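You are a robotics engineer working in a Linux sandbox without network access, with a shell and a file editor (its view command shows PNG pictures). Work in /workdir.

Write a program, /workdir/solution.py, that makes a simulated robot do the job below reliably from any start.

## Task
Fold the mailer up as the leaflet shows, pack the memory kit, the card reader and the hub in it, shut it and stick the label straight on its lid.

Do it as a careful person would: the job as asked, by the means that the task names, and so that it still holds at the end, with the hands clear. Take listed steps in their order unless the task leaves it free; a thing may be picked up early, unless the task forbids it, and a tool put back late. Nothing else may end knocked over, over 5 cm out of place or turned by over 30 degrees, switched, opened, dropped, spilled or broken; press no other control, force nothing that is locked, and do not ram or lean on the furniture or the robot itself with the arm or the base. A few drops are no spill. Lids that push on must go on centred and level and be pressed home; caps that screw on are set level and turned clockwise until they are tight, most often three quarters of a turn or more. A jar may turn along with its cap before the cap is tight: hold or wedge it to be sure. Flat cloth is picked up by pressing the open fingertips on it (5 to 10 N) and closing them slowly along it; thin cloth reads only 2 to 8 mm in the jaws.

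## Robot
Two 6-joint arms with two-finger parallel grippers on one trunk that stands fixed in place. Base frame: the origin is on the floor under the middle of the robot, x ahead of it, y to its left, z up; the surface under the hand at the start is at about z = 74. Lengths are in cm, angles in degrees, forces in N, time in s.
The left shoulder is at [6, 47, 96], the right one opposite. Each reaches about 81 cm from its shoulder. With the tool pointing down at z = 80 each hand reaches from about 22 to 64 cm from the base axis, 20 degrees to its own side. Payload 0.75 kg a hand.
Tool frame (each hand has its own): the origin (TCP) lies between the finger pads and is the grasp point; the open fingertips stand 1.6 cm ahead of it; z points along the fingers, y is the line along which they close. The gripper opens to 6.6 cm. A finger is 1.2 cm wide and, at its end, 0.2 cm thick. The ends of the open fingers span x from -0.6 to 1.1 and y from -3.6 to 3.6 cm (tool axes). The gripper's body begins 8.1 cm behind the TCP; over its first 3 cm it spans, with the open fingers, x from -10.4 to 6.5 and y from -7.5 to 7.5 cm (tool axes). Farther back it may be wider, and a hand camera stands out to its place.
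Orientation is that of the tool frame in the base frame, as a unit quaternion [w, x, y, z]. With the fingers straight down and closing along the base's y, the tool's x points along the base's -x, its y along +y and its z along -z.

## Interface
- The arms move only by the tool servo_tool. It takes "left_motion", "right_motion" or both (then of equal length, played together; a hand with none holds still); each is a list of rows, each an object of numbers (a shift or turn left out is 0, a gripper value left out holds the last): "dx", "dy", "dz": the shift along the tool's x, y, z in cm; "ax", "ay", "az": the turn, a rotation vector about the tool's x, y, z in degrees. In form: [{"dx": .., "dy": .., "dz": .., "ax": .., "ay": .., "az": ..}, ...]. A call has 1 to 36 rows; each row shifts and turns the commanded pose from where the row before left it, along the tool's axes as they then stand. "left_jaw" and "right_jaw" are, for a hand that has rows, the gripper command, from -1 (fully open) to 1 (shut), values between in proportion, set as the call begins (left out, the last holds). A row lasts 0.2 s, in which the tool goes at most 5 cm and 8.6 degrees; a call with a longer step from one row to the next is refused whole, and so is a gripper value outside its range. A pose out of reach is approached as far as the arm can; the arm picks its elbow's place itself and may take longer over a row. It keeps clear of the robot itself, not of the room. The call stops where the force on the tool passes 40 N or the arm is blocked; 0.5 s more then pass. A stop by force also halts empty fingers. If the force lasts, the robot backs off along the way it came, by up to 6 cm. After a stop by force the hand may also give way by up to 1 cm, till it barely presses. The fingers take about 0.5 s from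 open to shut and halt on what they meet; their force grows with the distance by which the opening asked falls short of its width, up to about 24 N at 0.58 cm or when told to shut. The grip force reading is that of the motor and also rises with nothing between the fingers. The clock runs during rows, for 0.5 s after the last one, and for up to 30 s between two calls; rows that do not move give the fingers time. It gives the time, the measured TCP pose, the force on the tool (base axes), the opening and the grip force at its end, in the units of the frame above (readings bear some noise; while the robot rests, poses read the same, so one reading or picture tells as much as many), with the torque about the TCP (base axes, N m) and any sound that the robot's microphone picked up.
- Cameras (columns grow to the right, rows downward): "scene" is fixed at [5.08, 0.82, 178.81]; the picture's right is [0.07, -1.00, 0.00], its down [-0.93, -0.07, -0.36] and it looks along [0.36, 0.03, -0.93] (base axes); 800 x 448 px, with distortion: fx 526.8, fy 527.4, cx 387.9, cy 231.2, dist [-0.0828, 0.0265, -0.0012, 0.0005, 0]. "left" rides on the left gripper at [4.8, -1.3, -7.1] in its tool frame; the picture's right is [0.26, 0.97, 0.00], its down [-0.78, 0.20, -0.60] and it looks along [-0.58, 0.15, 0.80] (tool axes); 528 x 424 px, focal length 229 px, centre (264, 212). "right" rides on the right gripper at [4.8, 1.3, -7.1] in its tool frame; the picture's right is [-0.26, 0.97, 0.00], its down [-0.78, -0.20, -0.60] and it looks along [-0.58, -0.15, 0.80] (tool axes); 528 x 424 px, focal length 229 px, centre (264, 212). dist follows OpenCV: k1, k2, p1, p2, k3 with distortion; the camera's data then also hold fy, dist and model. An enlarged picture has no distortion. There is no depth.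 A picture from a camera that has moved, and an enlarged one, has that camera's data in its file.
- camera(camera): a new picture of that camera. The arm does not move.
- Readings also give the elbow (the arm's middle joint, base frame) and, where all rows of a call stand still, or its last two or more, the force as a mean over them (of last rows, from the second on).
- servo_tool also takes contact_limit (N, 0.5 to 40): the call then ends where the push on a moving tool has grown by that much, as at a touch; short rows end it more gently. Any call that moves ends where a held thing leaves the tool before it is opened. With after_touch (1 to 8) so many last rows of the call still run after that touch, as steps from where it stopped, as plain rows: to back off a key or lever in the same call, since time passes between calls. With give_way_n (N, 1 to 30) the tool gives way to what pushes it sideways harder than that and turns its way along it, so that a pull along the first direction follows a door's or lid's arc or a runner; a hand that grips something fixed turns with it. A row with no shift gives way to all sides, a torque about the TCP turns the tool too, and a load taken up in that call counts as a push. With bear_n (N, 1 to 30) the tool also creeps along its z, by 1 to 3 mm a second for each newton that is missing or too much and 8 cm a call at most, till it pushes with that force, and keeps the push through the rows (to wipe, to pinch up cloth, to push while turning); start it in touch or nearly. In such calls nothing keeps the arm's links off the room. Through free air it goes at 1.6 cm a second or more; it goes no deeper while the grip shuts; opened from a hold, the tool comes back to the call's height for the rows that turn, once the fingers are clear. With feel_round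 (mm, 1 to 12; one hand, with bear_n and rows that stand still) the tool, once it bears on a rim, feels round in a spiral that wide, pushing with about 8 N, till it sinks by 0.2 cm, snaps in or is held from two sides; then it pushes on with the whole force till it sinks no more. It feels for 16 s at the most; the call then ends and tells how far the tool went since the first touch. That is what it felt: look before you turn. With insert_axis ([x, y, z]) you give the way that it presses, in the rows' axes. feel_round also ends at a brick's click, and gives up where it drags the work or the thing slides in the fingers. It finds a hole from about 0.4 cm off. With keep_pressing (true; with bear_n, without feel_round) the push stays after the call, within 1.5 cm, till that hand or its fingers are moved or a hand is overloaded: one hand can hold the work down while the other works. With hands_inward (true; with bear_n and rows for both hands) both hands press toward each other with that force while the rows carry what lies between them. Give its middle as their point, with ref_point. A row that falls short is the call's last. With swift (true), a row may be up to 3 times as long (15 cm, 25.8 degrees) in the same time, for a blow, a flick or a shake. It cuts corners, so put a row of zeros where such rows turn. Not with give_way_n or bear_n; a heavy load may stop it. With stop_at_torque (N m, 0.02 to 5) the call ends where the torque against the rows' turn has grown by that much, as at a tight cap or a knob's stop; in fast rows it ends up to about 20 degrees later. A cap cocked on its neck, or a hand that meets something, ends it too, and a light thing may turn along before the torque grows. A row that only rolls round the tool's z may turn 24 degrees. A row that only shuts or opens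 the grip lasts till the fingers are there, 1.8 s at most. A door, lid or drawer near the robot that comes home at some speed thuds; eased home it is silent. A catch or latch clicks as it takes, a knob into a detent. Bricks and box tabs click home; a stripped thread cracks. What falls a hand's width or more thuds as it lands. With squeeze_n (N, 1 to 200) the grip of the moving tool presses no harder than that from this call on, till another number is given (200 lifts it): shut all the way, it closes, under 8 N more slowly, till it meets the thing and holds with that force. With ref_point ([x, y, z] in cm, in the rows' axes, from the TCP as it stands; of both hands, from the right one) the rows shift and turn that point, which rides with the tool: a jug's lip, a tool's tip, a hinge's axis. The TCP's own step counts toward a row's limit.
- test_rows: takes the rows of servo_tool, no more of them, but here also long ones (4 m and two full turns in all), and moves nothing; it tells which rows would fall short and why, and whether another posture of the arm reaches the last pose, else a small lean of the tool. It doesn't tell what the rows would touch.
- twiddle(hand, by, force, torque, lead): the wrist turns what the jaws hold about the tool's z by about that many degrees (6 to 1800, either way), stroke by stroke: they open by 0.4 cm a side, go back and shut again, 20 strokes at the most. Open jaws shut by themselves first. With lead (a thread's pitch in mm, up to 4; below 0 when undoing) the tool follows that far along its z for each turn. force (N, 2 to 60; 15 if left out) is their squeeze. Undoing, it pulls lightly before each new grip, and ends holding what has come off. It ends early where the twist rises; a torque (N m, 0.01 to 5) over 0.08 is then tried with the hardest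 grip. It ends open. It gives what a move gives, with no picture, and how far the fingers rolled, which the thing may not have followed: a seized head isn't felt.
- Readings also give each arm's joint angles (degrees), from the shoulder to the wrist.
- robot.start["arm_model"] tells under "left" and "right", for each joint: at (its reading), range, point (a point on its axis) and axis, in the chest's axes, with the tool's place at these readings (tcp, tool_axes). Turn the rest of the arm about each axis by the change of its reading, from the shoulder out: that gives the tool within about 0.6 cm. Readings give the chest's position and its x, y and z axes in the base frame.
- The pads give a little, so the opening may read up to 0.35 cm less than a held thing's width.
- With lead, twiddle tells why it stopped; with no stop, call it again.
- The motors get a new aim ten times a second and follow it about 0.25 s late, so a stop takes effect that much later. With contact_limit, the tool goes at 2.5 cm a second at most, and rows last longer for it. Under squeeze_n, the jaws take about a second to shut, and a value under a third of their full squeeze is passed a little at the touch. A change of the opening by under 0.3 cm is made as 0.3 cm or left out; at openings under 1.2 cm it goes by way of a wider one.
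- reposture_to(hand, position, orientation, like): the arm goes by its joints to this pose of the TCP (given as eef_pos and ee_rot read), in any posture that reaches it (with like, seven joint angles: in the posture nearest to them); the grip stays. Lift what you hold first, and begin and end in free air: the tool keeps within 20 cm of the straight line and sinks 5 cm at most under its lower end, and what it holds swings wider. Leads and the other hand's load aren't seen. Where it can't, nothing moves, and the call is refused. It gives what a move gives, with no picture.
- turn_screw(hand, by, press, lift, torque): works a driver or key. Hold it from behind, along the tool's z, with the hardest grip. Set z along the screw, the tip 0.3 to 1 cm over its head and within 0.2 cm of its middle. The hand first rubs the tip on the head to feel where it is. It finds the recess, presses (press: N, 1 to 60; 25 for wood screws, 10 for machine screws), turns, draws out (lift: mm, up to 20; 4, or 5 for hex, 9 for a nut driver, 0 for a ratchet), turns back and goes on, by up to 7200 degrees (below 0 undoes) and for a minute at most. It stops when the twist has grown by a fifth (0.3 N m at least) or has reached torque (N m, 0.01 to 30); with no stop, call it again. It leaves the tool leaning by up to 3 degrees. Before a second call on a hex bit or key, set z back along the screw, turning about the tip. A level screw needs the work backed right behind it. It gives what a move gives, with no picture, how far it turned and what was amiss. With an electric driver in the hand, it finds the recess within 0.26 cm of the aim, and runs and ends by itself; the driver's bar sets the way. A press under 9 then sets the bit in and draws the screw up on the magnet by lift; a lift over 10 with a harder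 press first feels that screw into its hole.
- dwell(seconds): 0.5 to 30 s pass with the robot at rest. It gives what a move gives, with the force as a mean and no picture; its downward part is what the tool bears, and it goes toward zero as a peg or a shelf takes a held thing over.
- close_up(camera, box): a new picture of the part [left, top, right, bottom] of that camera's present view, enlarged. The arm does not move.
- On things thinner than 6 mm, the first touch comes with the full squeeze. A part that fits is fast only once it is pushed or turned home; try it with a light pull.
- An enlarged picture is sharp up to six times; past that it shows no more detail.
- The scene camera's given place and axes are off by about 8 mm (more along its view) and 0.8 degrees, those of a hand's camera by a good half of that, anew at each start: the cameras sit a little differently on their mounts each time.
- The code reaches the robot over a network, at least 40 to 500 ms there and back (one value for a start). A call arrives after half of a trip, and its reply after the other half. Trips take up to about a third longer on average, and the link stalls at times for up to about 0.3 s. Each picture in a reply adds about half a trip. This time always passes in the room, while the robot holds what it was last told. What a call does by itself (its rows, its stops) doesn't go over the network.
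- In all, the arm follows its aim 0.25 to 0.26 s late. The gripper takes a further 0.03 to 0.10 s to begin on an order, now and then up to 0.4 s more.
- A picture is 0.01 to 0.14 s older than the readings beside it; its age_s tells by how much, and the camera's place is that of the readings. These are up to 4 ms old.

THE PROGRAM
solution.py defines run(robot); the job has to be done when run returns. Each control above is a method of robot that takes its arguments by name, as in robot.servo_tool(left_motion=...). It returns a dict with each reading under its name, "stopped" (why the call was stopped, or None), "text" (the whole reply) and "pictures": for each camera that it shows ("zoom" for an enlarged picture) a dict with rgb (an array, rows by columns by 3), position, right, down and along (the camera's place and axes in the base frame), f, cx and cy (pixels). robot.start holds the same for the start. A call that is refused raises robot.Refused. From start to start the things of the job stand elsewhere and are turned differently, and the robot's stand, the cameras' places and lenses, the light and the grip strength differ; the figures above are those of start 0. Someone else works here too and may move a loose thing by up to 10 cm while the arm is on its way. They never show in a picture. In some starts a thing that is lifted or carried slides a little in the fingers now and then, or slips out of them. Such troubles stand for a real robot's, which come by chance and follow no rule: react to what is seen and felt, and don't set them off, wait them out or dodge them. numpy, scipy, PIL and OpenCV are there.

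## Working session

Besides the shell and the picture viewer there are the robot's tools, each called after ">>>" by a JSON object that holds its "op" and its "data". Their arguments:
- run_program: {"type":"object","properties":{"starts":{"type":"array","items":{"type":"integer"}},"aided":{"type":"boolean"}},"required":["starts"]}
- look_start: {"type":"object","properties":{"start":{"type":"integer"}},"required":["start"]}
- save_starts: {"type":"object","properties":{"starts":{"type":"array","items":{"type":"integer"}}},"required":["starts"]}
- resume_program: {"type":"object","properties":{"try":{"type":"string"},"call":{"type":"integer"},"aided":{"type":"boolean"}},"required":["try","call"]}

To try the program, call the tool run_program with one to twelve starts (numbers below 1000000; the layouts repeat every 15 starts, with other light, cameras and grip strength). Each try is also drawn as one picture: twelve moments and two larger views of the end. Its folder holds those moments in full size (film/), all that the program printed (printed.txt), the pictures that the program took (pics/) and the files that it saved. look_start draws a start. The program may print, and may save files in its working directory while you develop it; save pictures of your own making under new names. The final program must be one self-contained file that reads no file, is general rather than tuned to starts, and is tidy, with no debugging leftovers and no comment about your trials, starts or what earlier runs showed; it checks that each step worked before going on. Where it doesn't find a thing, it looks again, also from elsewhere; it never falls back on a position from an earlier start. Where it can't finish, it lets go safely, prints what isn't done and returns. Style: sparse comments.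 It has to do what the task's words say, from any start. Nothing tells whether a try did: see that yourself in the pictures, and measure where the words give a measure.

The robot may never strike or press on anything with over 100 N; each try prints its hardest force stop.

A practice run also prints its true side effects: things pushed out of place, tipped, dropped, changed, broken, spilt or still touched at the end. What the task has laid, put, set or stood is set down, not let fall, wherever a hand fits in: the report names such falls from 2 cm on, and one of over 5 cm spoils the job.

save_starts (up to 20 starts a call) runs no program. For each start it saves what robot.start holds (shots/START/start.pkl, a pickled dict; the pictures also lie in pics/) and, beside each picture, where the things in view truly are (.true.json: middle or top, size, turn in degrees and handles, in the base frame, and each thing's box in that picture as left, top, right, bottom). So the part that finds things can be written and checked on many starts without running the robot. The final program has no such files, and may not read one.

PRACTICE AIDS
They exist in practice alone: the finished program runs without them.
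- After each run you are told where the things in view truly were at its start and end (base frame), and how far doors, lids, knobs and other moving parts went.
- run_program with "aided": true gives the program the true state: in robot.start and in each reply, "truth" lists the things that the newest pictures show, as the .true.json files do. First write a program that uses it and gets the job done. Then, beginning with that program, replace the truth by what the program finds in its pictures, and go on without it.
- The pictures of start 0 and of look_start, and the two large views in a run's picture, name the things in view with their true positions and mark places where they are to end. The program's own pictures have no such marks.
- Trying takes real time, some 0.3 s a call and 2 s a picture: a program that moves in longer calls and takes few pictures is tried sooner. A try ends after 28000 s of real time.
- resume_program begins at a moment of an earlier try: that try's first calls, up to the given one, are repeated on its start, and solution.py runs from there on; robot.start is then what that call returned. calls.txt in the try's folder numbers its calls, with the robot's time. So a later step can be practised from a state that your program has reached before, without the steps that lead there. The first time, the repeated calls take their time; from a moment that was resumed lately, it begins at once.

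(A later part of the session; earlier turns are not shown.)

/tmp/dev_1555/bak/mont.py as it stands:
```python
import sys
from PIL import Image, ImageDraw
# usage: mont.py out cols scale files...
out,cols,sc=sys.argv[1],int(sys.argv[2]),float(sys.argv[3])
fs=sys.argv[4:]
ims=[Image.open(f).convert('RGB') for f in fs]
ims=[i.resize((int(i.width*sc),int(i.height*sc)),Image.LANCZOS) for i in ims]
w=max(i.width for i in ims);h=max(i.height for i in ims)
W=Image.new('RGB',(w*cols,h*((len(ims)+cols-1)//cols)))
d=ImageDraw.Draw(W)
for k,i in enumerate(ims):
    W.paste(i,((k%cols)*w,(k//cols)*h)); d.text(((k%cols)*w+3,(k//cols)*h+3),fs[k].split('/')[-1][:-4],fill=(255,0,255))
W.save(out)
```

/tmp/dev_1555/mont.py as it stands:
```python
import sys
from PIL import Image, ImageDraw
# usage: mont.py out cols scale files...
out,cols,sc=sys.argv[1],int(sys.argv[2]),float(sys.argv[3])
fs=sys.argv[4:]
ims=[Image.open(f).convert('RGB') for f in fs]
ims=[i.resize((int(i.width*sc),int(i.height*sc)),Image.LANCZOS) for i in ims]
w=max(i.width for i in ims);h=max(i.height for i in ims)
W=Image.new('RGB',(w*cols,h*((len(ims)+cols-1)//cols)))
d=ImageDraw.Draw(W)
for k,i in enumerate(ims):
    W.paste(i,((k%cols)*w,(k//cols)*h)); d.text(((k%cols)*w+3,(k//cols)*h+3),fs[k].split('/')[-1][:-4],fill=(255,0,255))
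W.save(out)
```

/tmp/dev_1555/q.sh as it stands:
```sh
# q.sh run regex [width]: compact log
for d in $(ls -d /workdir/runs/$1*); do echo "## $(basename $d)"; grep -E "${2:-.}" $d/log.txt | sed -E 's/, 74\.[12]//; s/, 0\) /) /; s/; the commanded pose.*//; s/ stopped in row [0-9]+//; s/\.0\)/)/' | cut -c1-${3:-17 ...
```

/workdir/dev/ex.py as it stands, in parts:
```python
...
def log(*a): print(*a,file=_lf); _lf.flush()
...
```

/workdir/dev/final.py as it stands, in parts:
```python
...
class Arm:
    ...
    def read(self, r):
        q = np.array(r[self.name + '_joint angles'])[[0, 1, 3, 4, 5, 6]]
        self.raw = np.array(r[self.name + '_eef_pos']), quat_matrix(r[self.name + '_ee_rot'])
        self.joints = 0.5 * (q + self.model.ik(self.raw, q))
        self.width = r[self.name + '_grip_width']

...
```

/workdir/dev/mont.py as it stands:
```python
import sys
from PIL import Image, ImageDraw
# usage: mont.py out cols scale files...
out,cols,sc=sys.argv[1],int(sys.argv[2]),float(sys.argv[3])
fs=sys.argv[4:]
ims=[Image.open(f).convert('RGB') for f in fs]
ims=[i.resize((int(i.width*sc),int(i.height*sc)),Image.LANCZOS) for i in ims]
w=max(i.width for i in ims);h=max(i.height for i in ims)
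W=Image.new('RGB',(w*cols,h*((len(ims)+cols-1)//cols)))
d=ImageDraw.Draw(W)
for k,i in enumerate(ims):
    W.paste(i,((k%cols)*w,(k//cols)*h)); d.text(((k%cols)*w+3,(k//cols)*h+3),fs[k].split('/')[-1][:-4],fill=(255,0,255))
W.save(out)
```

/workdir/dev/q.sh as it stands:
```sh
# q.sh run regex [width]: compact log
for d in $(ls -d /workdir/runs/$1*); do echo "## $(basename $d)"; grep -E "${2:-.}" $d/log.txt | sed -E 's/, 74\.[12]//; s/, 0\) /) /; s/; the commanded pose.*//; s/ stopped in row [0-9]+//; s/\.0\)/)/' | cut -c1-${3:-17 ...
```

```bash
cd /workdir/dev; sh q.sh 126_start305 . 250 | sed -n '/\[9\]/,$p' | grep -v '^    \.'; sh q.sh 126_start307 . 250 | sed -n '/\[11\]/,$p' | grep -v '^    \.'
```

```text
== 16 [9] folding the right wing call 516 t774
  fold_wing t822 (33.6, 8.2, -84) d(-0.4 -0.3 -0.5) lid=(-42) innerR=99(82) wingR=90
== 17 [10] folding the left wing call 541 t822
  fold_wing t867 (33.8, 8.4, -84) d(-0.4 -0.3 -0.6) lid=(-40) innerR=99(82) wingL=92
== 18 [11] folding the flap call 566 t867
   seat right other width 6.60 lag [ 0.03 -0.35 -0.03]
  !! 577 fold_flap (left hand): the held thing left the tool
   grip fold_flap 0.34 [-0.4  1.4  1.3]
  fold_flap t906 (33.7, 9.5, -87) d(-0.4 -0.3 -0.7) lid=(-40) flap=(58) innerR=98(82) wingR=90(63)
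== 19 [12] packing the memory kit call 597 t906
   fit sight_item memory kit x=45.5 y=39.9 yaw=145.4 z=74.6 40 0.49 true (45.7, 40.2, 75.2, 146.0, 0)
   fit sight_item memory kit x=45.3 y=39.9 yaw=145.6 z=74.8 70 0.92 true (45.7, 40.2, 75.2, 146.0, 0)
   fit in_hand memory kit x=33.5 y=9.0 z=82.3 yaw=92.5 pitch=1 55 0.86 true (34.1, 9.4, 83.2, 93.0, 0)
   set_down 4.49
   fit locate memory kit x=33.2 y=8.6 yaw=-87.6 z=74.3 54 0.66 true (33.8, 9.2, 75.1, 93.0, 0)
  pack t949 (33.7, 9.5, -87) d(-0.4 -0.3 -0.8) flap=(58) innerR=98(82) wingR=90(58)
== 20 [9] folding the right wing call 625 t949
  !! 631 hold (left hand): the force on the tool passed its limit at 42 N 
  fold_wing t990 (34.6, 8.3, -98) d(-0.4 -0.3 -0.0) lid=(-42) innerR=98(82) wingR=71 innerL=86(96)
== 21 [9] folding the right wing call 650 t990
  !! 656 hold (left hand): the force on the tool passed its limit at 44 N 
  fold_wing t1031 (35.5, 7.6, -106) d(-0.4 -0.3 -0.4) lid=(-41) innerR=98(82) wingR=71 innerL=86(95)
== 22 [9] folding the right wing call 675 t1031
   move x=33.0 y=8.2 yaw=-96.2 > x=31.0 y=9.0 yaw=-86.0
   grip carry 0.24 [-0.1  0.  -0.2]
  position t1052 (31.4, 9.3, -86) d(-0.4 -0.3 -0.2) innerR=98(82) innerL=86(95)
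  !! 695 hold (left hand): the force on the tool passed its limit at 43 N 
  fold_wing t1091 (32.3, 8.1, -96) d(-0.4 -0.3 -0.5) lid=(-42) innerR=98(82) wingR=71 innerL=86(95)
== 23 [9] folding the right wing call 714 t1091
  !! 720 hold (left hand): the force on the tool passed its limit at 41 N 
  fold_wing t1133 (33.1, 7.8, -94) d(-0.5 -0.3 -0.3) lid=(-43) innerR=98(82) wingR=95(105) innerL=86(96)
== 24 [13] packing the card reader call 739 t1133
   move x=36.0 y=10.0 yaw=-92.2 > x=36.0 y=10.0 yaw=-90.0
   grip carry 0.24 [-0.   0.1 -0. ]
  position t1153 (36.3, 10.3, -90) d(-0.4 -0.4 -0.7) innerR=98(82) wingR=95(116) innerL=86(96)
   fit sight_item card reader x=49.8 y=46.1 yaw=145.1 z=74.7 56 0.80 true (50.0, 46.5, 75.2, 146.0, 0)
   fit sight_item card reader x=49.8 y=46.1 yaw=145.6 z=74.7 51 0.73 true (50.0, 46.5, 75.2, 146.0, 0)
   fit in_hand card reader x=36.1 y=10.1 z=82.6 yaw=89.1 pitch=1 44 0.79 true (36.7, 10.4, 83.4, 90.0, 0)
   set_down 4.90
   fit locate card reader x=35.9 y=9.2 yaw=-89.9 z=75.9 47 0.67 true (36.6, 9.9, 76.7, 90.0, 0)
  pack t1195 (36.3, 10.3, -90) d(-0.4 -0.3 -0.7) innerR=98(82) wingR=95(116) innerL=86(96)
== 25 [14] packing the hub call 782 t1195
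   fit sight_item hub x=54.3 y=52.1 yaw=145.4 z=74.4 62 0.91 true (54.2, 52.8, 75.2, 146.0, 0)
   fit sight_item hub x=54.2 y=52.3 yaw=145.4 z=74.6 61 0.90 true (54.2, 52.8, 75.2, 146.0, 0)
   fit in_hand hub x=36.3 y=9.5 z=82.7 yaw=90.0 pitch=-2 37 0.65 true (36.8, 10.7, 83.8, 90.0, 1)
   set_down 3.91
   fit locate hub x=35.9 y=10.7 yaw=-89.2 z=77.5 39 0.57 true (36.4, 11.3, 78.3, 90.0, 0)
  pack t1238 (36.3, 10.3, -90) d(-0.4 -0.3 -0.7) innerR=98(82) wingR=95(115) innerL=86(96)
== 26 [15] shutting the lid call 811 t1238
   seat right other width 6.60 lag [-0.2   0.02  0.03]
   aside [-0.2  0.2 -0.2]
  bring_lid t1281 (36.2, 10.3, -90) d(-0.5 -0.3 -0.8) lid=(32) topR=90 innerR=89(82) wingR=95 innerL=86(99)
== 27 [15] shutting the lid call 836 t1281
   seat right other width 6.60 lag [-0.12 -0.14 -0.21]
   aside [-0.1 -0.2 -0.6]
  tuck_lid t1333 (35.6, 10.5, -89) d(-0.5 -0.3 -0.8) lid=(80) flap=(90) topR=93(89) innerR=86(82) innerL=86(98)
== 28 [15] shutting the lid call 869 t1333
  press_lid t1361 (35.7, 10.3, -89) d(-0.4 -0.4 -0.8) lid=82 flap=(87) innerL=86(98)
== 29 [16] sticking the label on call 887 t1361
   fit locate label x=44.3 y=-26.2 yaw=-99.4 z=81.5 110 0.92 true (45.6, -25.8, 81.5, -100.0, 0)
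   grip pick_label 0.07 [-0.  -0.1  0.2]
   fit sight_label label x=35.2 y=8.5 z=84.9 yaw=-90.5 pitch=-25 roll=-6 56 0.93 true (35.8, 9.0, 84.6, -89.0, 26)
  stick_label t1447 (34.7, 10.1, -90) d(-0.4 -0.4 -0.3) lid=88 flap=92(87) wingR=115(96) innerL=87(98) wingL=88
   fit sight_label label x=34.1 y=9.5 z=81.3 yaw=-91.7 pitch=0 roll=-3 176 0.73 true (34.6, 9.9, 81.1, -91.0, 3)
DONE t1460
== 20 [11] folding the flap call 619 t1042
   move x=33.6 y=9.1 yaw=-91.6 > x=36.0 y=10.0 yaw=-90.0
   grip carry 0.23 [-0.2  0.1 -0.1]
  position t1065 (35.9, 9.1, -90) d(-0.2 0.7 0.2) innerR=98(86)
   seat right other width 6.60 lag [ 0.2  -0.09  0.02]
  !! 644 fold_flap (left hand): the held thing left the tool
   grip fold_flap 0.35 [-0.1  1.   1.6]
  fold_flap t1105 (36.6, 8.7, -93) d(-0.2 0.7 0.8) lid=(-40) flap=(66) topR=94(89) innerR=85
== 21 [12] packing the memory kit call 664 t1105
   move x=36.2 y=9.7 yaw=-91.1 > x=36.0 y=10.0 yaw=-90.0
   grip carry 0.23 [-0.1  0.1 -0.1]
  position t1126 (36.0, 9.4, -90) d(-0.2 0.6 0.3)
   fit sight_item memory kit x=52.9 y=52.2 yaw=180.7 z=74.5 66 0.80 true (53.7, 51.6, 75.2, 0.0, 0)
   fit sight_item memory kit x=52.9 y=52.3 yaw=180.4 z=74.5 74 0.90 true (53.7, 51.6, 75.2, 0.0, 0)
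   fit in_hand memory kit x=36.2 y=9.9 z=82.5 yaw=90.4 pitch=-1 61 0.91 true (36.3, 9.6, 83.4, -90.0, 0)
   set_down 4.53
   fit locate memory kit x=35.8 y=10.1 yaw=-89.6 z=74.3 64 0.78 true (36.0, 9.6, 75.1, -90.0, 0)
  pack t1175 (36.0, 9.4, -90) d(-0.1 0.6 0.3) flap=(65)
== 22 [13] packing the card reader call 706 t1175
   fit sight_item card reader x=53.2 y=44.6 yaw=180.6 z=74.4 56 0.80 true (53.7, 44.0, 75.2, 0.0, 0)
   fit sight_item card reader x=53.1 y=44.7 yaw=180.5 z=74.3 60 0.86 true (53.7, 44.0, 75.2, 0.0, 0)
   fit in_hand card reader x=36.2 y=10.1 z=82.7 yaw=90.5 pitch=0 45 0.74 true (36.3, 9.6, 83.5, -90.0, 0)
   set_down 4.90
   fit locate card reader x=35.9 y=9.4 yaw=-89.9 z=75.9 38 0.54 true (36.1, 9.5, 76.7, -90.0, 0)
  pack t1223 (36.0, 9.4, -90) d(-0.1 0.6 0.3)
== 23 [14] packing the hub call 735 t1223
   fit sight_item hub x=53.5 y=37.2 yaw=180.5 z=74.3 61 0.90 true (53.7, 36.4, 75.2, 0.0, 0)
   fit sight_item hub x=53.2 y=37.1 yaw=180.9 z=74.3 61 0.90 true (53.7, 36.4, 75.2, 0.0, 0)
   fit in_hand hub x=36.4 y=10.0 z=82.6 yaw=90.9 pitch=2 42 0.72 true (36.4, 9.5, 83.5, -90.0, 0)
   set_down 3.93
   fit locate hub x=36.5 y=9.5 yaw=-88.3 z=77.5 48 0.71 true (36.4, 9.3, 78.3, -90.0, 0)
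  pack t1273 (36.0, 9.4, -90) d(-0.1 0.6 0.3) innerR=85(99)
== 24 [15] shutting the lid call 764 t1273
   seat right other width 6.60 lag [ 0.13 -0.1  -0.08]
   aside [-0.1  1.2  0.7]
  bring_lid t1319 (29.7, 7.4, -80) d(-0.1 0.6 0.3) lid=7 flap=65(55) innerR=85(98) wingR=92(64)
== 25 [15] shutting the lid call 788 t1319
   seat right other width 6.58 lag [-0.42 -0.06 -0.19]
   aside [-0.2  0.4 -0.2]
  bring_lid t1367 (29.1, 7.2, -81) d(-0.1 0.6 0.6) lid=(24) innerR=85(98) wingR=92(65)
== 26 [15] shutting the lid call 813 t1367
   seat right other width 6.60 lag [-0.21 -0.13  0.01]
   aside [-0.2  0.5  0.1]
  tuck_lid t1424 (27.4, 6.9, -79) d(-0.1 0.6 0.2) lid=(64) flap=(99) innerR=85(98) wingR=90(73)
== 27 [15] shutting the lid call 846 t1424
  !! 849 press_lid (left hand): the force on the tool passed its limit at 42 N 
  press_lid t1456 (27.1, 6.5, -79) d(-0.1 0.5 0.5) lid=(65) flap=105(100) innerR=85(97) wingR=90(74)
== 28 [15] shutting the lid call 864 t1456
  !! 867 press_lid (left hand): the force on the tool passed its limit at 49 N 
  press_lid t1488 (26.7, 6.0, -78) d(-0.1 0.5 0.1) lid=(65) flap=105 innerR=85(95) wingR=89(74)
== 29 [15] shutting the lid call 882 t1488
  !! 885 press_lid (left hand): the force on the tool passed its limit at 50 N 
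  press_lid t1518 (26.4, 5.5, -78) d(-0.1 0.5 0.2) lid=(65) flap=105(99) innerR=86(94) wingR=89(74)
== 30 [15] shutting the lid call 900 t1518
  !! 903 press_lid (left hand): the force on the tool passed its limit at 47 N 
  press_lid t1550 (26.1, 5.0, -78) d(-0.1 0.5 0.3) lid=(65) flap=105(99) innerR=86(94) wingR=89(74)
== 31 [15] shutting the lid call 918 t1550
  !! 921 press_lid (left hand): the force on the tool passed its limit at 47 N 
  press_lid t1581 (25.7, 4.3, -78) d(-0.1 0.5 0.1) lid=(65) flap=105(99) innerR=86(94) wingR=89(74)
== 32 [15] shutting the lid call 936 t1581
  !! 939 press_lid (left hand): the force on the tool passed its limit at 49 N 
  press_lid t1612 (25.2, 3.8, -77) d(-0.1 0.5 0.2) lid=(65) flap=105(98) innerR=86(95) wingR=89(74) earFL=90(80)
== 33 [15] shutting the lid call 954 t1612
   move x=30.6 y=7.2 yaw=-83.4 > x=36.0 y=10.0 yaw=-90.0
  !! 959 drag (left hand): the force on the tool passed its limit at 41 N 
  position t1635 (30.3, 9.1, -89) d(-0.1 0.6 0.9) innerR=87(96) wingR=90(74)
  !! 971 press_lid (left hand): the force on the tool passed its limit at 43 N 
  press_lid t1663 (30.1, 9.0, -89) d(-0.1 0.5 0.7) lid=(64) flap=(100) wingR=90(74) earFL=90(80)
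== 34 [15] shutting the lid call 989 t1663
  !! 992 press_lid (left hand): the force on the tool passed its limit at 47 N 
  press_lid t1696 (29.8, 8.9, -89) d(-0.2 0.6 0.8) lid=(65) flap=(100) wingR=89(74) earFL=90(80)
STUCK shutting the lid did not work
```

```bash
cd /workdir/runs/126_start307/pics; ls *.png | tail -75 | tr '\n' ' '; ls ../film
```

```text
769_left.png 776_left.png 789_left.png 791_left.png 792_right.png 793_zoom.png 796_left.png 798_left.png 806_left.png 819_left.png 821_left.png 822_right.png 823_zoom.png 843_left.png 844_right.png 846_left.png 847_right.png 848_zoom.png 867_left.png 868_right.png 870_left.png 871_right.png 872_zoom.png 873_zoom.png 896_left.png 897_right.png 899_left.png 900_right.png 901_zoom.png 902_zoom.png 903_zoom.png 904_zoom.png 905_zoom.png 906_zoom.png 907_zoom.png 918_left.png 919_right.png 921_left.png 922_right.png 923_zoom.png 924_zoom.png 925_zoom.png 926_zoom.png 936_left.png 937_right.png 939_left.png 940_right.png 941_zoom.png 942_zoom.png 943_zoom.png 944_zoom.png 954_left.png 955_right.png 957_left.png 958_right.png 959_zoom.png 960_zoom.png 961_zoom.png 962_zoom.png 973_left.png 974_right.png 976_left.png 977_right.png 978_zoom.png 979_zoom.png 980_zoom.png 981_zoom.png 991_left.png 992_right.png 994_left.png 995_right.png 996_zoom.png 997_zoom.png 998_zoom.png 999_zoom.png 00_0s.png
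01_50s.png
02_105s.png
03_170s.png
04_263s.png
05_406s.png
06_630s.png
07_777s.png
08_957s.png
09_1176s.png
10_1452s.png
11_1704s.png
```

View /workdir/runs/126_start307/film.png

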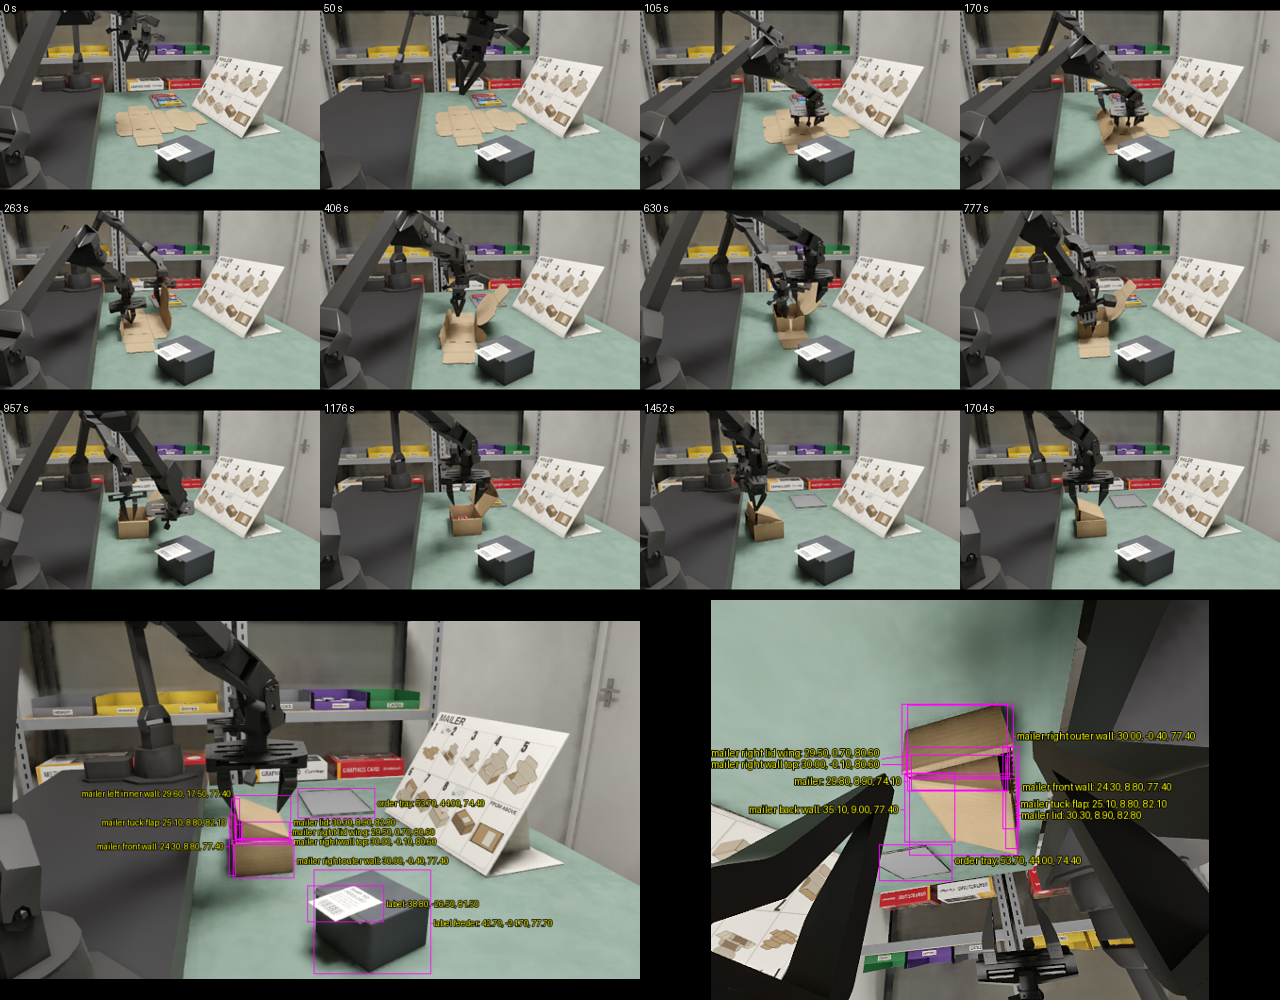

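```bash
cd /workdir/runs/126_start307/pics; python /workdir/dev/mont.py /tmp/m.png 3 1 789_left.png 791_left.png 819_left.png 821_left.png 822_right.png 843_left.png 844_right.png 867_left.png 870_left.png
```

```text
(no output)
```

View /tmp/m.png

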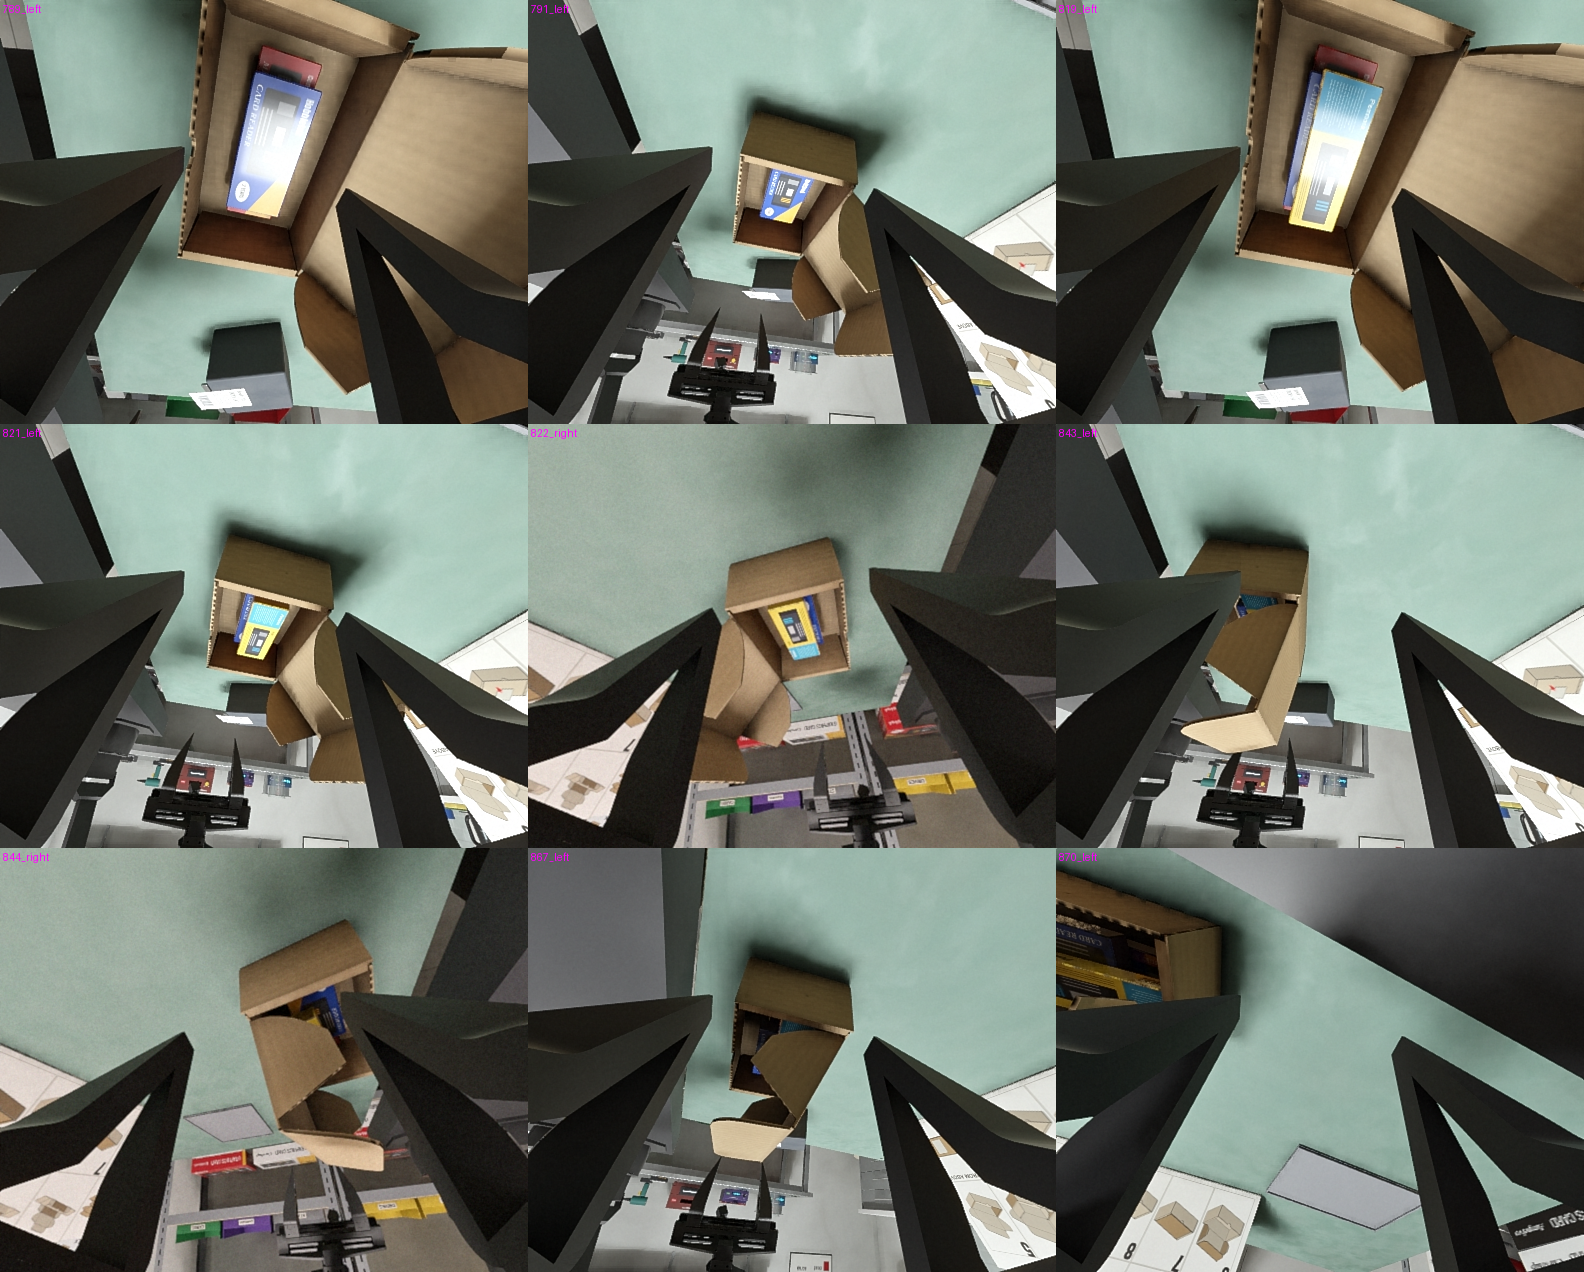

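```bash
cd /workdir/dev; cat > sl.py <<'E'
import sys,glob,re
for pat in sys.argv[1:]:
  for d in sorted(glob.glob('/workdir/runs/%s*'%pat)):
    try: L=open(d+'/log.txt').read().split('\n')
    except: continue
    A={}; out=[]; step=0; pos=None; kit=''
    for l in L:
        m=re.match(r'== \d+ \[(\d+)\]',l)
        if m: step=int(m[1])
        if 'aside' in l: out.append(re.sub(r'\s+',' ',l.split('aside')[1]))
        if '!!' in l and step>=15: out.append('!!'+l.split()[2])
        m=re.match(r'   fit locate (\w+).* true \(([-\d.]+), ([-\d.]+), ([-\d.]+)',l)
        if m and step in(12,13,14): it=(m[1][0],float(m[2]),float(m[3]))
        m=re.match(r'  (\w+) t\d+ \(([-\d.]+), ([-\d.]+), [\d.]+, ([-\d.]+).*? d\((.*?)\)',l)
        if m:
            for k,v in re.findall(r'(\w+)=\(?(-?\d+)',l): A[k]=int(v)
            p=[float(m[i]) for i in(2,3,4)]
            if m[1]=='pack': kit+=' %s(%.1f,%.1f)'%(it[0],p[1]-it[2],it[1]-p[0])
            if step==15 and m[1]!='position': out.append('%s>%d d%.1f,%.1f,%d;'%(m[1][:5],A['lid'],p[0]-pos[0],p[1]-pos[1],p[2]-pos[2]))
            if step<15 or step==15 and m[1]=='position': pre='x%.0f y%.0f %d err(%s) L%d w%d/%d f%d'%(*p,m[5],A.get('lid',0),A.get('wingL',0),A.get('wingR',0),A.get('flap',0))
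            pos=p
    if out: print(d.split('/')[-1][-3:],pre,kit,'\n      ',*out)
E
python sl.py 120 126 | cut -c1-230
```

```text
165 x38 y13 -90 err(0.3 -0.3 -0.7) L-38 w91/90 f67  m(0.3,-0.1) c(0.0,-0.1) h(-0.1,-0.4) 
        [-0.1 0.1 -0.4] bring>30 d-1.4,-1.2,5;  [-0.1 1.8 1.2] tuck_>74 d-1.8,0.2,2; press>87 d0.0,0.0,0;
166 x31 y3 -85 err(0.1 -0.1 0.5) L85 w92/90 f101  m(0.2,0.4) c(-0.3,-0.1) h(-0.3,-0.5) 
        [-0.1 0.1 -0.4] bring>7 d-6.0,-3.4,15;  [-0.1 0.2 -0.2] bring>7 d-4.6,-4.6,8;  [-0.1 0.4 -0.5] bring>33 d-1.1,-1.4,5;  [-0.1 0.6 -0.2] tuck_>85 d-1.2,-0.2,1; press>87 d0.1,-0.1,0;
167 x33 y6 -88 err(0.2 0.1 -0.6) L-38 w92/91 f64  m(-0.5,0.2) c(-0.8,0.3) h(0.2,0.4) 
        [-0. 0.2 -0.5] bring>30 d-0.9,-1.2,3;  [-0.1 1.2 0.5] tuck_>73 d-1.6,0.1,1; press>88 d-0.1,0.0,0;
168 x33 y8 -88 err(0.1 0.3 0.6) L-40 w92/91 f63  m(-0.1,0.5) c(0.1,0.4) h(-29.4,19.6) h(-0.4,0.0) 
        [-0.1 0.1 -0.5] bring>32 d-1.1,-1.2,6;  [-0.1 0.3 0. ] tuck_>85 d-1.0,0.1,0; press>88 d0.2,-0.3,1;
169 x38 y12 -86 err(-0.3 0.2 0.4) L92 w93/92 f102  m(0.3,0.4) c(0.0,0.7) h(-0.1,0.8) 
        [-0.1 0.1 -0.5] bring>33 d-0.9,-0.3,5;  [0. 2.1 1.3] tuck_>75 d-2.0,0.0,3; press>88 d0.1,-0.1,0;
170 x37 y12 -90 err(-0.4 -0.1 0.0) L-41 w92/91 f64  m(0.3,0.0) c(-0.1,-0.3) h(-0.3,-0.1) 
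        [-0.1 -0. -0.5] bring>31 d-1.3,-1.8,8;  [-0.1 0.5 -0.1] tuck_>81 d-1.1,0.1,0; press>80 d0.1,-0.2,0;
171 x38 y11 -90 err(-0.2 0.5 0.8) L85 w92/91 f96  m(-0.2,-0.2) c(-0.4,0.0) h(-0.7,0.6) 
        [-0.1 0. -0.5] bring>29 d-2.7,-2.3,12;  [-0.2 1.5 0.9] tuck_>71 d-2.2,-0.2,1; press>90 d0.3,-0.2,0;
172 x37 y12 -90 err(-0.3 0.5 0.4) L-41 w92/91 f68  m(0.1,-0.1) c(-0.3,0.0) h(-0.1,-0.2) 
        [-0.1 0.1 -0.4] bring>31 d-0.9,-1.3,3;  [-0.1 0.3 -0.2] tuck_>88 d-1.2,0.2,1; press>86 d0.1,-0.2,1;
173 x35 y14 -89 err(0.1 0.0 -0.6) L-40 w92/90 f65  m(0.1,0.2) c(0.0,0.0) h(-0.1,0.0) 
        [-0. 0.1 -0.3] bring>32 d-0.1,0.0,0;  [-0.2 1.3 1. ] tuck_>84 d-1.9,0.2,2; press>85 d0.0,0.0,0;
174 x37 y12 -90 err(-0.2 0.3 -0.1) L-41 w92/91 f66  m(0.0,0.1) c(0.0,0.2) h(-0.4,0.0) 
        [-0.1 0.2 -0.5] bring>32 d-1.2,-1.9,6;  [-0.2 0.5 -0.2] tuck_>87 d-1.2,0.0,1; press>88 d0.1,-0.1,0;
177 x37 y11 -90 err(-0.1 0.6 0.3) L-40 w92/91 f61  m(0.0,0.2) c(-0.4,-0.2) h(-0.6,0.0) 
        [-0.2 0. -0.4] bring>32 d-1.2,-1.4,4;  [-0. 0.1 -0.2] tuck_>85 d-0.7,0.2,1; press>87 d0.0,-0.1,0;
179 x37 y11 -90 err(-0.8 1.1 0.2) L-40 w92/90 f74  m(-0.3,0.4) c(-30.9,7.6) c(-0.4,0.2) h(-0.4,-0.2) 
        [-0. 0.2 -0.3] bring>29 d-1.5,-1.1,6;  [-0.1 0.6 -0. ] tuck_>84 d-1.5,0.1,1; press>88 d0.1,-0.2,1;
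153 x36 y9 -89 err(0.1 0.2 -0.2) L-44 w93/92 f71  m(0.2,0.3) c(-0.7,-0.1) h(-0.9,0.6) 
        [-0.2 0. -0.3] bring>36 d-0.1,0.1,0;  [-0.2 0.5 0.1] tuck_>84 d-1.3,0.0,2; press>88 d0.1,-0.1,0;
300 x35 y10 -89 err(0.2 -0.2 -0.6) L-32 w92/91 f66  m(0.1,-0.2) c(-0.6,-0.3) h(-0.4,-0.4) 
        [-0. 0.2 -0.3] bring>33 d-0.2,0.1,0;  [-0.1 0.6 0.2] tuck_>84 d-1.6,0.4,2; press>92 d0.1,-0.2,0;
301 x36 y10 -90 err(-0.0 0.2 -0.3) L-39 w92/91 f67  m(0.1,0.0) c(-0.4,-0.3) h(-0.3,-0.2) 
        [-0.1 0.1 -0.2] bring>33 d-0.1,0.0,-1;  [-0.1 1.7 1. ] tuck_>76 d-2.2,0.5,2; press>84 d0.0,0.0,0;
302 x36 y10 -90 err(0.1 -0.2 0.2) L-40 w92/90 f65  m(-0.2,-0.1) c(-0.3,0.0) h(-0.4,0.0) 
        [-0.1 0.2 -0.1] bring>30 d-0.1,0.0,0;  [-0.3 1.1 0.6] tuck_>79 d-1.6,0.1,1; press>86 d0.0,0.0,0;
303 x33 y8 -87 err(0.2 0.3 0.4) L-35 w92/90 f65  m(-0.2,0.0) c(0.1,0.7) h(-0.5,-0.3) 
        [-0.2 0.4 -0.1] bring>34 d-0.3,0.0,0;  [-0.3 1.5 1.1] tuck_>87 d-1.7,0.0,4; press>86 d0.1,-0.1,0;
304 x36 y10 -88 err(-0.1 0.2 0.1) L-43 w93/92 f74  m(-0.1,0.3) c(-0.7,0.6) h(0.1,1.0) 
        [ 0. 0.3 -0.3] bring>35 d0.1,0.3,0;  [-0.2 0.6 -0.5] tuck_>84 d-1.5,0.1,1; press>90 d0.2,-0.2,0;
305 x36 y10 -90 err(-0.4 -0.3 -0.7) L-43 w92/95 f58  m(0.3,0.1) c(0.4,0.3) h(-1.0,0.1) 
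        [-0.2 0.2 -0.2] bring>32 d-0.1,0.0,0;  [-0.1 -0.2 -0.6] tuck_>80 d-0.6,0.2,1; press>82 d0.1,-0.2,0;
307 x30 y9 -89 err(-0.1 0.6 0.9) L65 w92/90 f105  m(-0.2,0.0) c(-0.1,0.1) h(0.1,0.4) 
        [-0.1 1.2 0.7] bring>7 d-6.3,-2.0,10;  [-0.2 0.4 -0.2] bring>24 d-0.6,-0.2,-1;  [-0.2 0.5 0.1] tuck_>64 d-1.7,-0.3,2; !!press_lid press>65 d-0.3,-0.4,0; !!press_lid press>65 d-0.4,-0.5,1; !!press_lid press>65 d-0.3,-0.5,0;
309 x36 y10 -88 err(-0.2 0.5 0.3) L87 w94/91 f97  m(-0.3,-0.4) c(-0.4,0.1) h(-0.5,0.4) 
        [-0.3 1.5 0.5] bring>7 d-6.0,-2.9,10;  [-0. 0.6 -0.1] bring>32 d0.0,-0.1,0;  [0.3 2.2 1.1] tuck_>87 d-2.0,-0.3,3; press>87 d0.2,-0.2,1;
312 x35 y9 -91 err(0.2 0.5 0.9) L-39 w92/91 f59  m(0.2,0.5) c(-0.1,0.3) h(-0.2,0.3) 
        [-0.1 0.2 -0.2] bring>34 d0.0,0.0,1;  [-0. 0.2 -0.2] tuck_>84 d-1.0,0.5,1; press>89 d0.1,-0.3,0;
313 x36 y10 -89 err(0.4 -0.4 -0.9) L-39 w91/91 f69  m(-0.1,0.3) c(0.0,0.7) h(-41.2,20.4) h(-0.4,0.0) 
        [-0.1 0.1 -0.4] bring>33 d-0.1,0.0,0;  [-0.2 0.7 0.1] tuck_>83 d-1.6,0.3,1; press>91 d0.1,-0.1,0;
```

```bash
cd /workdir/dev; cat place.py; cat dry.py | head -60; grep -n "call 6[0-9][0-9]" ../runs/120_start166/log.txt; grep -n "close_up" ../runs/125_start180/calls.txt | sed -n 14,22p
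```

```text
PLATFORM=(dict(x=-1,y=0,yaw=0),(20,200),9.3)
PICKING_ROOM=11,15
PLACES=np.array([(x,y) for x in np.arange(31,42.1) for y in np.arange(-16,20.1)]); TURNS=np.arange(-102,-77,4.)
def box_distance(P,box):
    pose,half,top=box; d=np.abs((P[...,:2]-[pose['x'],pose['y']])@Rz(pose['yaw'])[:2,:2])-half
    a,b,c=d[...,0],d[...,1],P[...,2]-top; outside=np.sqrt(np.maximum(a,0)**2+np.maximum(b,0)**2+np.maximum(c,0)**2)
    inside=np.minimum(np.maximum(np.maximum(a,b),c),0); return (outside+inside).min(-1)
def placed(P,xy,yaw): return P@Rz(yaw).T+np.c_[xy,np.zeros(len(xy))][:,None]
def card_points(st):
    T=panel_frames(st); frames=[T[n] for n in PANELS]
    return np.array([frames[int(i)][0]@[u,v,.15]+frames[int(i)][1] for i,u,v in MAILER.edges[::2,:3]])
def penalty(margin,yaw): return np.maximum(2.5-margin,0)**2/2+(np.maximum(np.abs(yaw+90)-4,0)/12)**4+np.abs(yaw+90)/200
class Rehearsal(Folder):
    """Goes through a step without the robot, to learn how much room and reach it takes."""
    picks=False
    def __init__(s,st,step,hands):
        s.st=dict(st); s.hands=hands; s.G=np.eye(3); s.held={}; s.tabs=dict(left=0,right=0); s.now={h:viewpoint(h) for h in HANDS}; s.poses={h:[(*s.now[h],OPEN)] for h in HANDS}
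        s.arm={h:SimpleNamespace(tip=np.array([.32,0,1.6]),force=np.zeros(3),width=OPEN) for h in HANDS}; s.card=card_points(st)
        for _ in range(3):
            step.rehearsed(s,*hands)
            if step.move!=step.rehearsed or step.done(s): break
        P=np.vstack([hand_parts(h,w)@R.T+p for h in HANDS for p,R,w in s.poses[h][::2]]); P=P[(P[:,2]<12.5)&(np.hypot(P[:,0]/1.4,P[:,1])>8)]
        s.swept=P[np.unique(np.round(P/.8),axis=0,return_index=True)[1]]
    def at(s,h,real=False): return s.now[h][0]+s.now[h][1]@s.arm[h].tip,s.now[h][1]
    def play(s,paths,forces,jaw=None,free=False,squeeze=None):
        s.clicks=2
        for h,v in paths.items():
            a=s.arm[h]; a.width=(jaw or {}).get(h,a.width); s.poses[h]+=[(p-R@a.tip,R,a.width) for p,R in v]; s.now[h]=s.poses[h][-1][:2]
    def feel(s,h,p,R): s.land(**{h:(np.r_[p[:2],0],R)})
    def pinch(s,h): return True
    def bear_down(s,h,arc,angle,goal):
        s.path([goal],**{h:arc}); return goal
    def observe(s,*kinds,**expected):
        s.take_views(kinds); s.st.update(expected)
    def hand_view(s,h): return None
    def pack(s,h,o):
        s.picks=True; s.item_path(h); s.land(**{h:((0,0,.7),outward(h))})
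    def margin(s,job,xy,yaw):
        """The least clearance or spare reach, in cm, with the mailer at each of the places xy."""
        out=[job.card_margin(s.card,xy,yaw)+.8]
        if s.picks: out.append(box_distance(placed(s.card[s.card[:,2]>8],xy,yaw),(job.tray,PICKING_ROOM,30))+1)
        if len(s.swept):
            P=placed(s.swept,xy,yaw); out+=[box_distance(P,PLATFORM)+.7]+[box_distance(P,b) for b in job.obstacles()]
        for h,poses in s.poses.items():
            tcp=placed(np.array([q[0] for q in poses[::2]]),xy,yaw)+[0,0,TABLE]; along=np.array([q[1][:,2] for q in poses[::2]])@Rz(yaw).T
            out.append(job.arm[h].model.spare(tcp,along).min(-1)+.5)
        return np.min(out,0)
# dry run of the whole job: perfect tracking through the real IK; reports reach and clearances
exec(open('/workdir/dev/load.py').read())
from scipy.spatial import cKDTree
ST=pickle.load(open('/workdir/shots/3/start.pkl','rb'))
pose=lambda t:dict(x=t['centre'][0],y=t['centre'][1],z=t['centre'][2]-t.get('size',[0,0,0])[2]/2,yaw=t['yaw'])
GRID={n:[(u,v) for u in np.arange(-23,23,.7) for v in np.arange(-12,29,.7) if cv2.pointPolygonTest(np.float32(PANELS[n][3]),(u,v),False)>=0] for n in PANELS}
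class Dry(Job):
    clicks=property(lambda s:2,lambda s,n:None)
    def play(s,paths,forces,jaw=None,free=False,**kw):
        f=sys._getframe()
        while f.f_code.co_filename=='mot' or f.f_code.co_name in('play','feel'): f=f.f_back
        o=s.out.setdefault('%s:%d'%(f.f_code.co_name,f.f_lineno),{}); s.rows+=len(next(iter(paths.values())))+3.5
        def note(k,v): o[k]=min(o.get(k,99),v)
        for h,w in (jaw or {}).items(): s.arm[h].width=w
        for i in range(len(next(iter(paths.values())))):
            for h,v in paths.items():
                a=s.arm[h]; p,R=v[i]; q0=a.aim; t=(s.c+s.G@(p-R@a.tip),s.G@R); a.step(t,forces[h][i]); a.q=a.aim.copy()
                e=np.linalg.norm(a.pose()[0]-t[0])
                if e>.1: note('short'+h[0],-e)
                m=np.minimum(a.aim-a.chain.range[:,0],a.chain.range[:,1]-a.aim); note(f'lim{h[0]}{m.argmin()}',m.min()-3)
                if np.abs(a.aim-q0).max()>25: note('jump'+h[0],-np.abs(a.aim-q0).max())
            if i%2: continue
            W={}
            for h,a in s.arm.items():
                p,R=a.pose(); W[h]=hand_parts(h,a.width)[::2]@R.T+p-[0,0,TABLE]
                if h in paths:
                    note('plat'+h[0],box_distance(W[h],PLATFORM))
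                    if s.tray and 'label' not in f.f_code.co_name: note('feed'+h[0],box_distance(W[h],s.obstacles()[1])+.5)
            T=panel_frames(s.st); C=np.vstack([np.array([(u,v,.15) for u,v in GRID[n]])@T[n][0].T+T[n][1] for n in GRID])@Rz(s.st['yaw']).T+[s.st['x'],s.st['y'],0]
            for h in paths:
                p,R=s.arm[h].pose(); Q=hand_parts(h,s.arm[h].width); note('card'+h[0],cKDTree(C).query(Q[Q[:,2]<-5]@R.T+p-[0,0,TABLE])[0].min())
            note('hands',cKDTree(W['left']).query(W['right'])[0].min())
    def hand_view(s,*a,**k): return SimpleNamespace(fill=lambda *a:0,hidden=0,sd=0)
    scene_view=hand_view
    def feel(s,h,p,R): s.land(**{h:(np.r_[p[:2],0],R)})
    def pinch(s,h): s.grip(**{h:0}); return True
    def bear_down(s,h,arc,angle,goal): s.path([goal],**{h:arc}); return goal
    def observe(s,*kinds,**expected): s.take_views(kinds); s.st.update(expected); s.frame()
    def locate(s,slab,*a): return pose(s.L['label']) if slab is LABEL else pose(s.L[[n for n in ITEMS if ITEMS[n] is slab][0]])
    def holds(s,name,h): return True
    def calibrate(s): s.frame(dict(x=36,y=4,yaw=-90)); s.look_round([(16,0,25,5,0,0)]); s.frame(dict(x=35,y=s.st['y']*.6,yaw=-90)); s.look_round(ROUND); s.frame(); return True
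    def look_in_box(s,name,h,z): Job.look_in_box(s,name,h,z); return dict(s.st)
    def route(s,goal): s.moves+=' (%d,%d,%d)'%tuple(goal.values()); return super().route(goal)
Slab.fit=lambda s,views,st,*a:(pose(j.L['order tray']) if s is TRAY else st,dict(hits=99,share=1))
for k in map(int,sys.argv[1:]):
    j=Dry(SimpleNamespace(start=ST)); j.L=LAY[k]; j.out={}; j.rows=0; j.moves=''; m=pose(LAY[k]['mailer']); m.pop('z'); j.st.update(m); j.work()
    print(k,'%ds'%(j.rows*.2),j.moves,'\n   ','; '.join(k+' '+' '.join('%s %.1f'%(n,v) for n,v in o.items() if v<1.2) for k,o in j.out.items() if min(o.values())<1.2))
90:== 21 [14] packing the hub call 606 t1067
100:== 22 [15] shutting the lid call 645 t1129
104:== 23 [15] shutting the lid call 670 t1175
108:== 24 [15] shutting the lid call 695 t1223
265:265 498.3 s close_up
278:278 532.7 s close_up
297:297 576.9 s close_up
310:310 611.3 s close_up
341:341 667.7 s close_up
364:364 711.3 s close_up
376:376 734.1 s close_up
417:417 815.0 s close_up
458:458 892.1 s close_up
```

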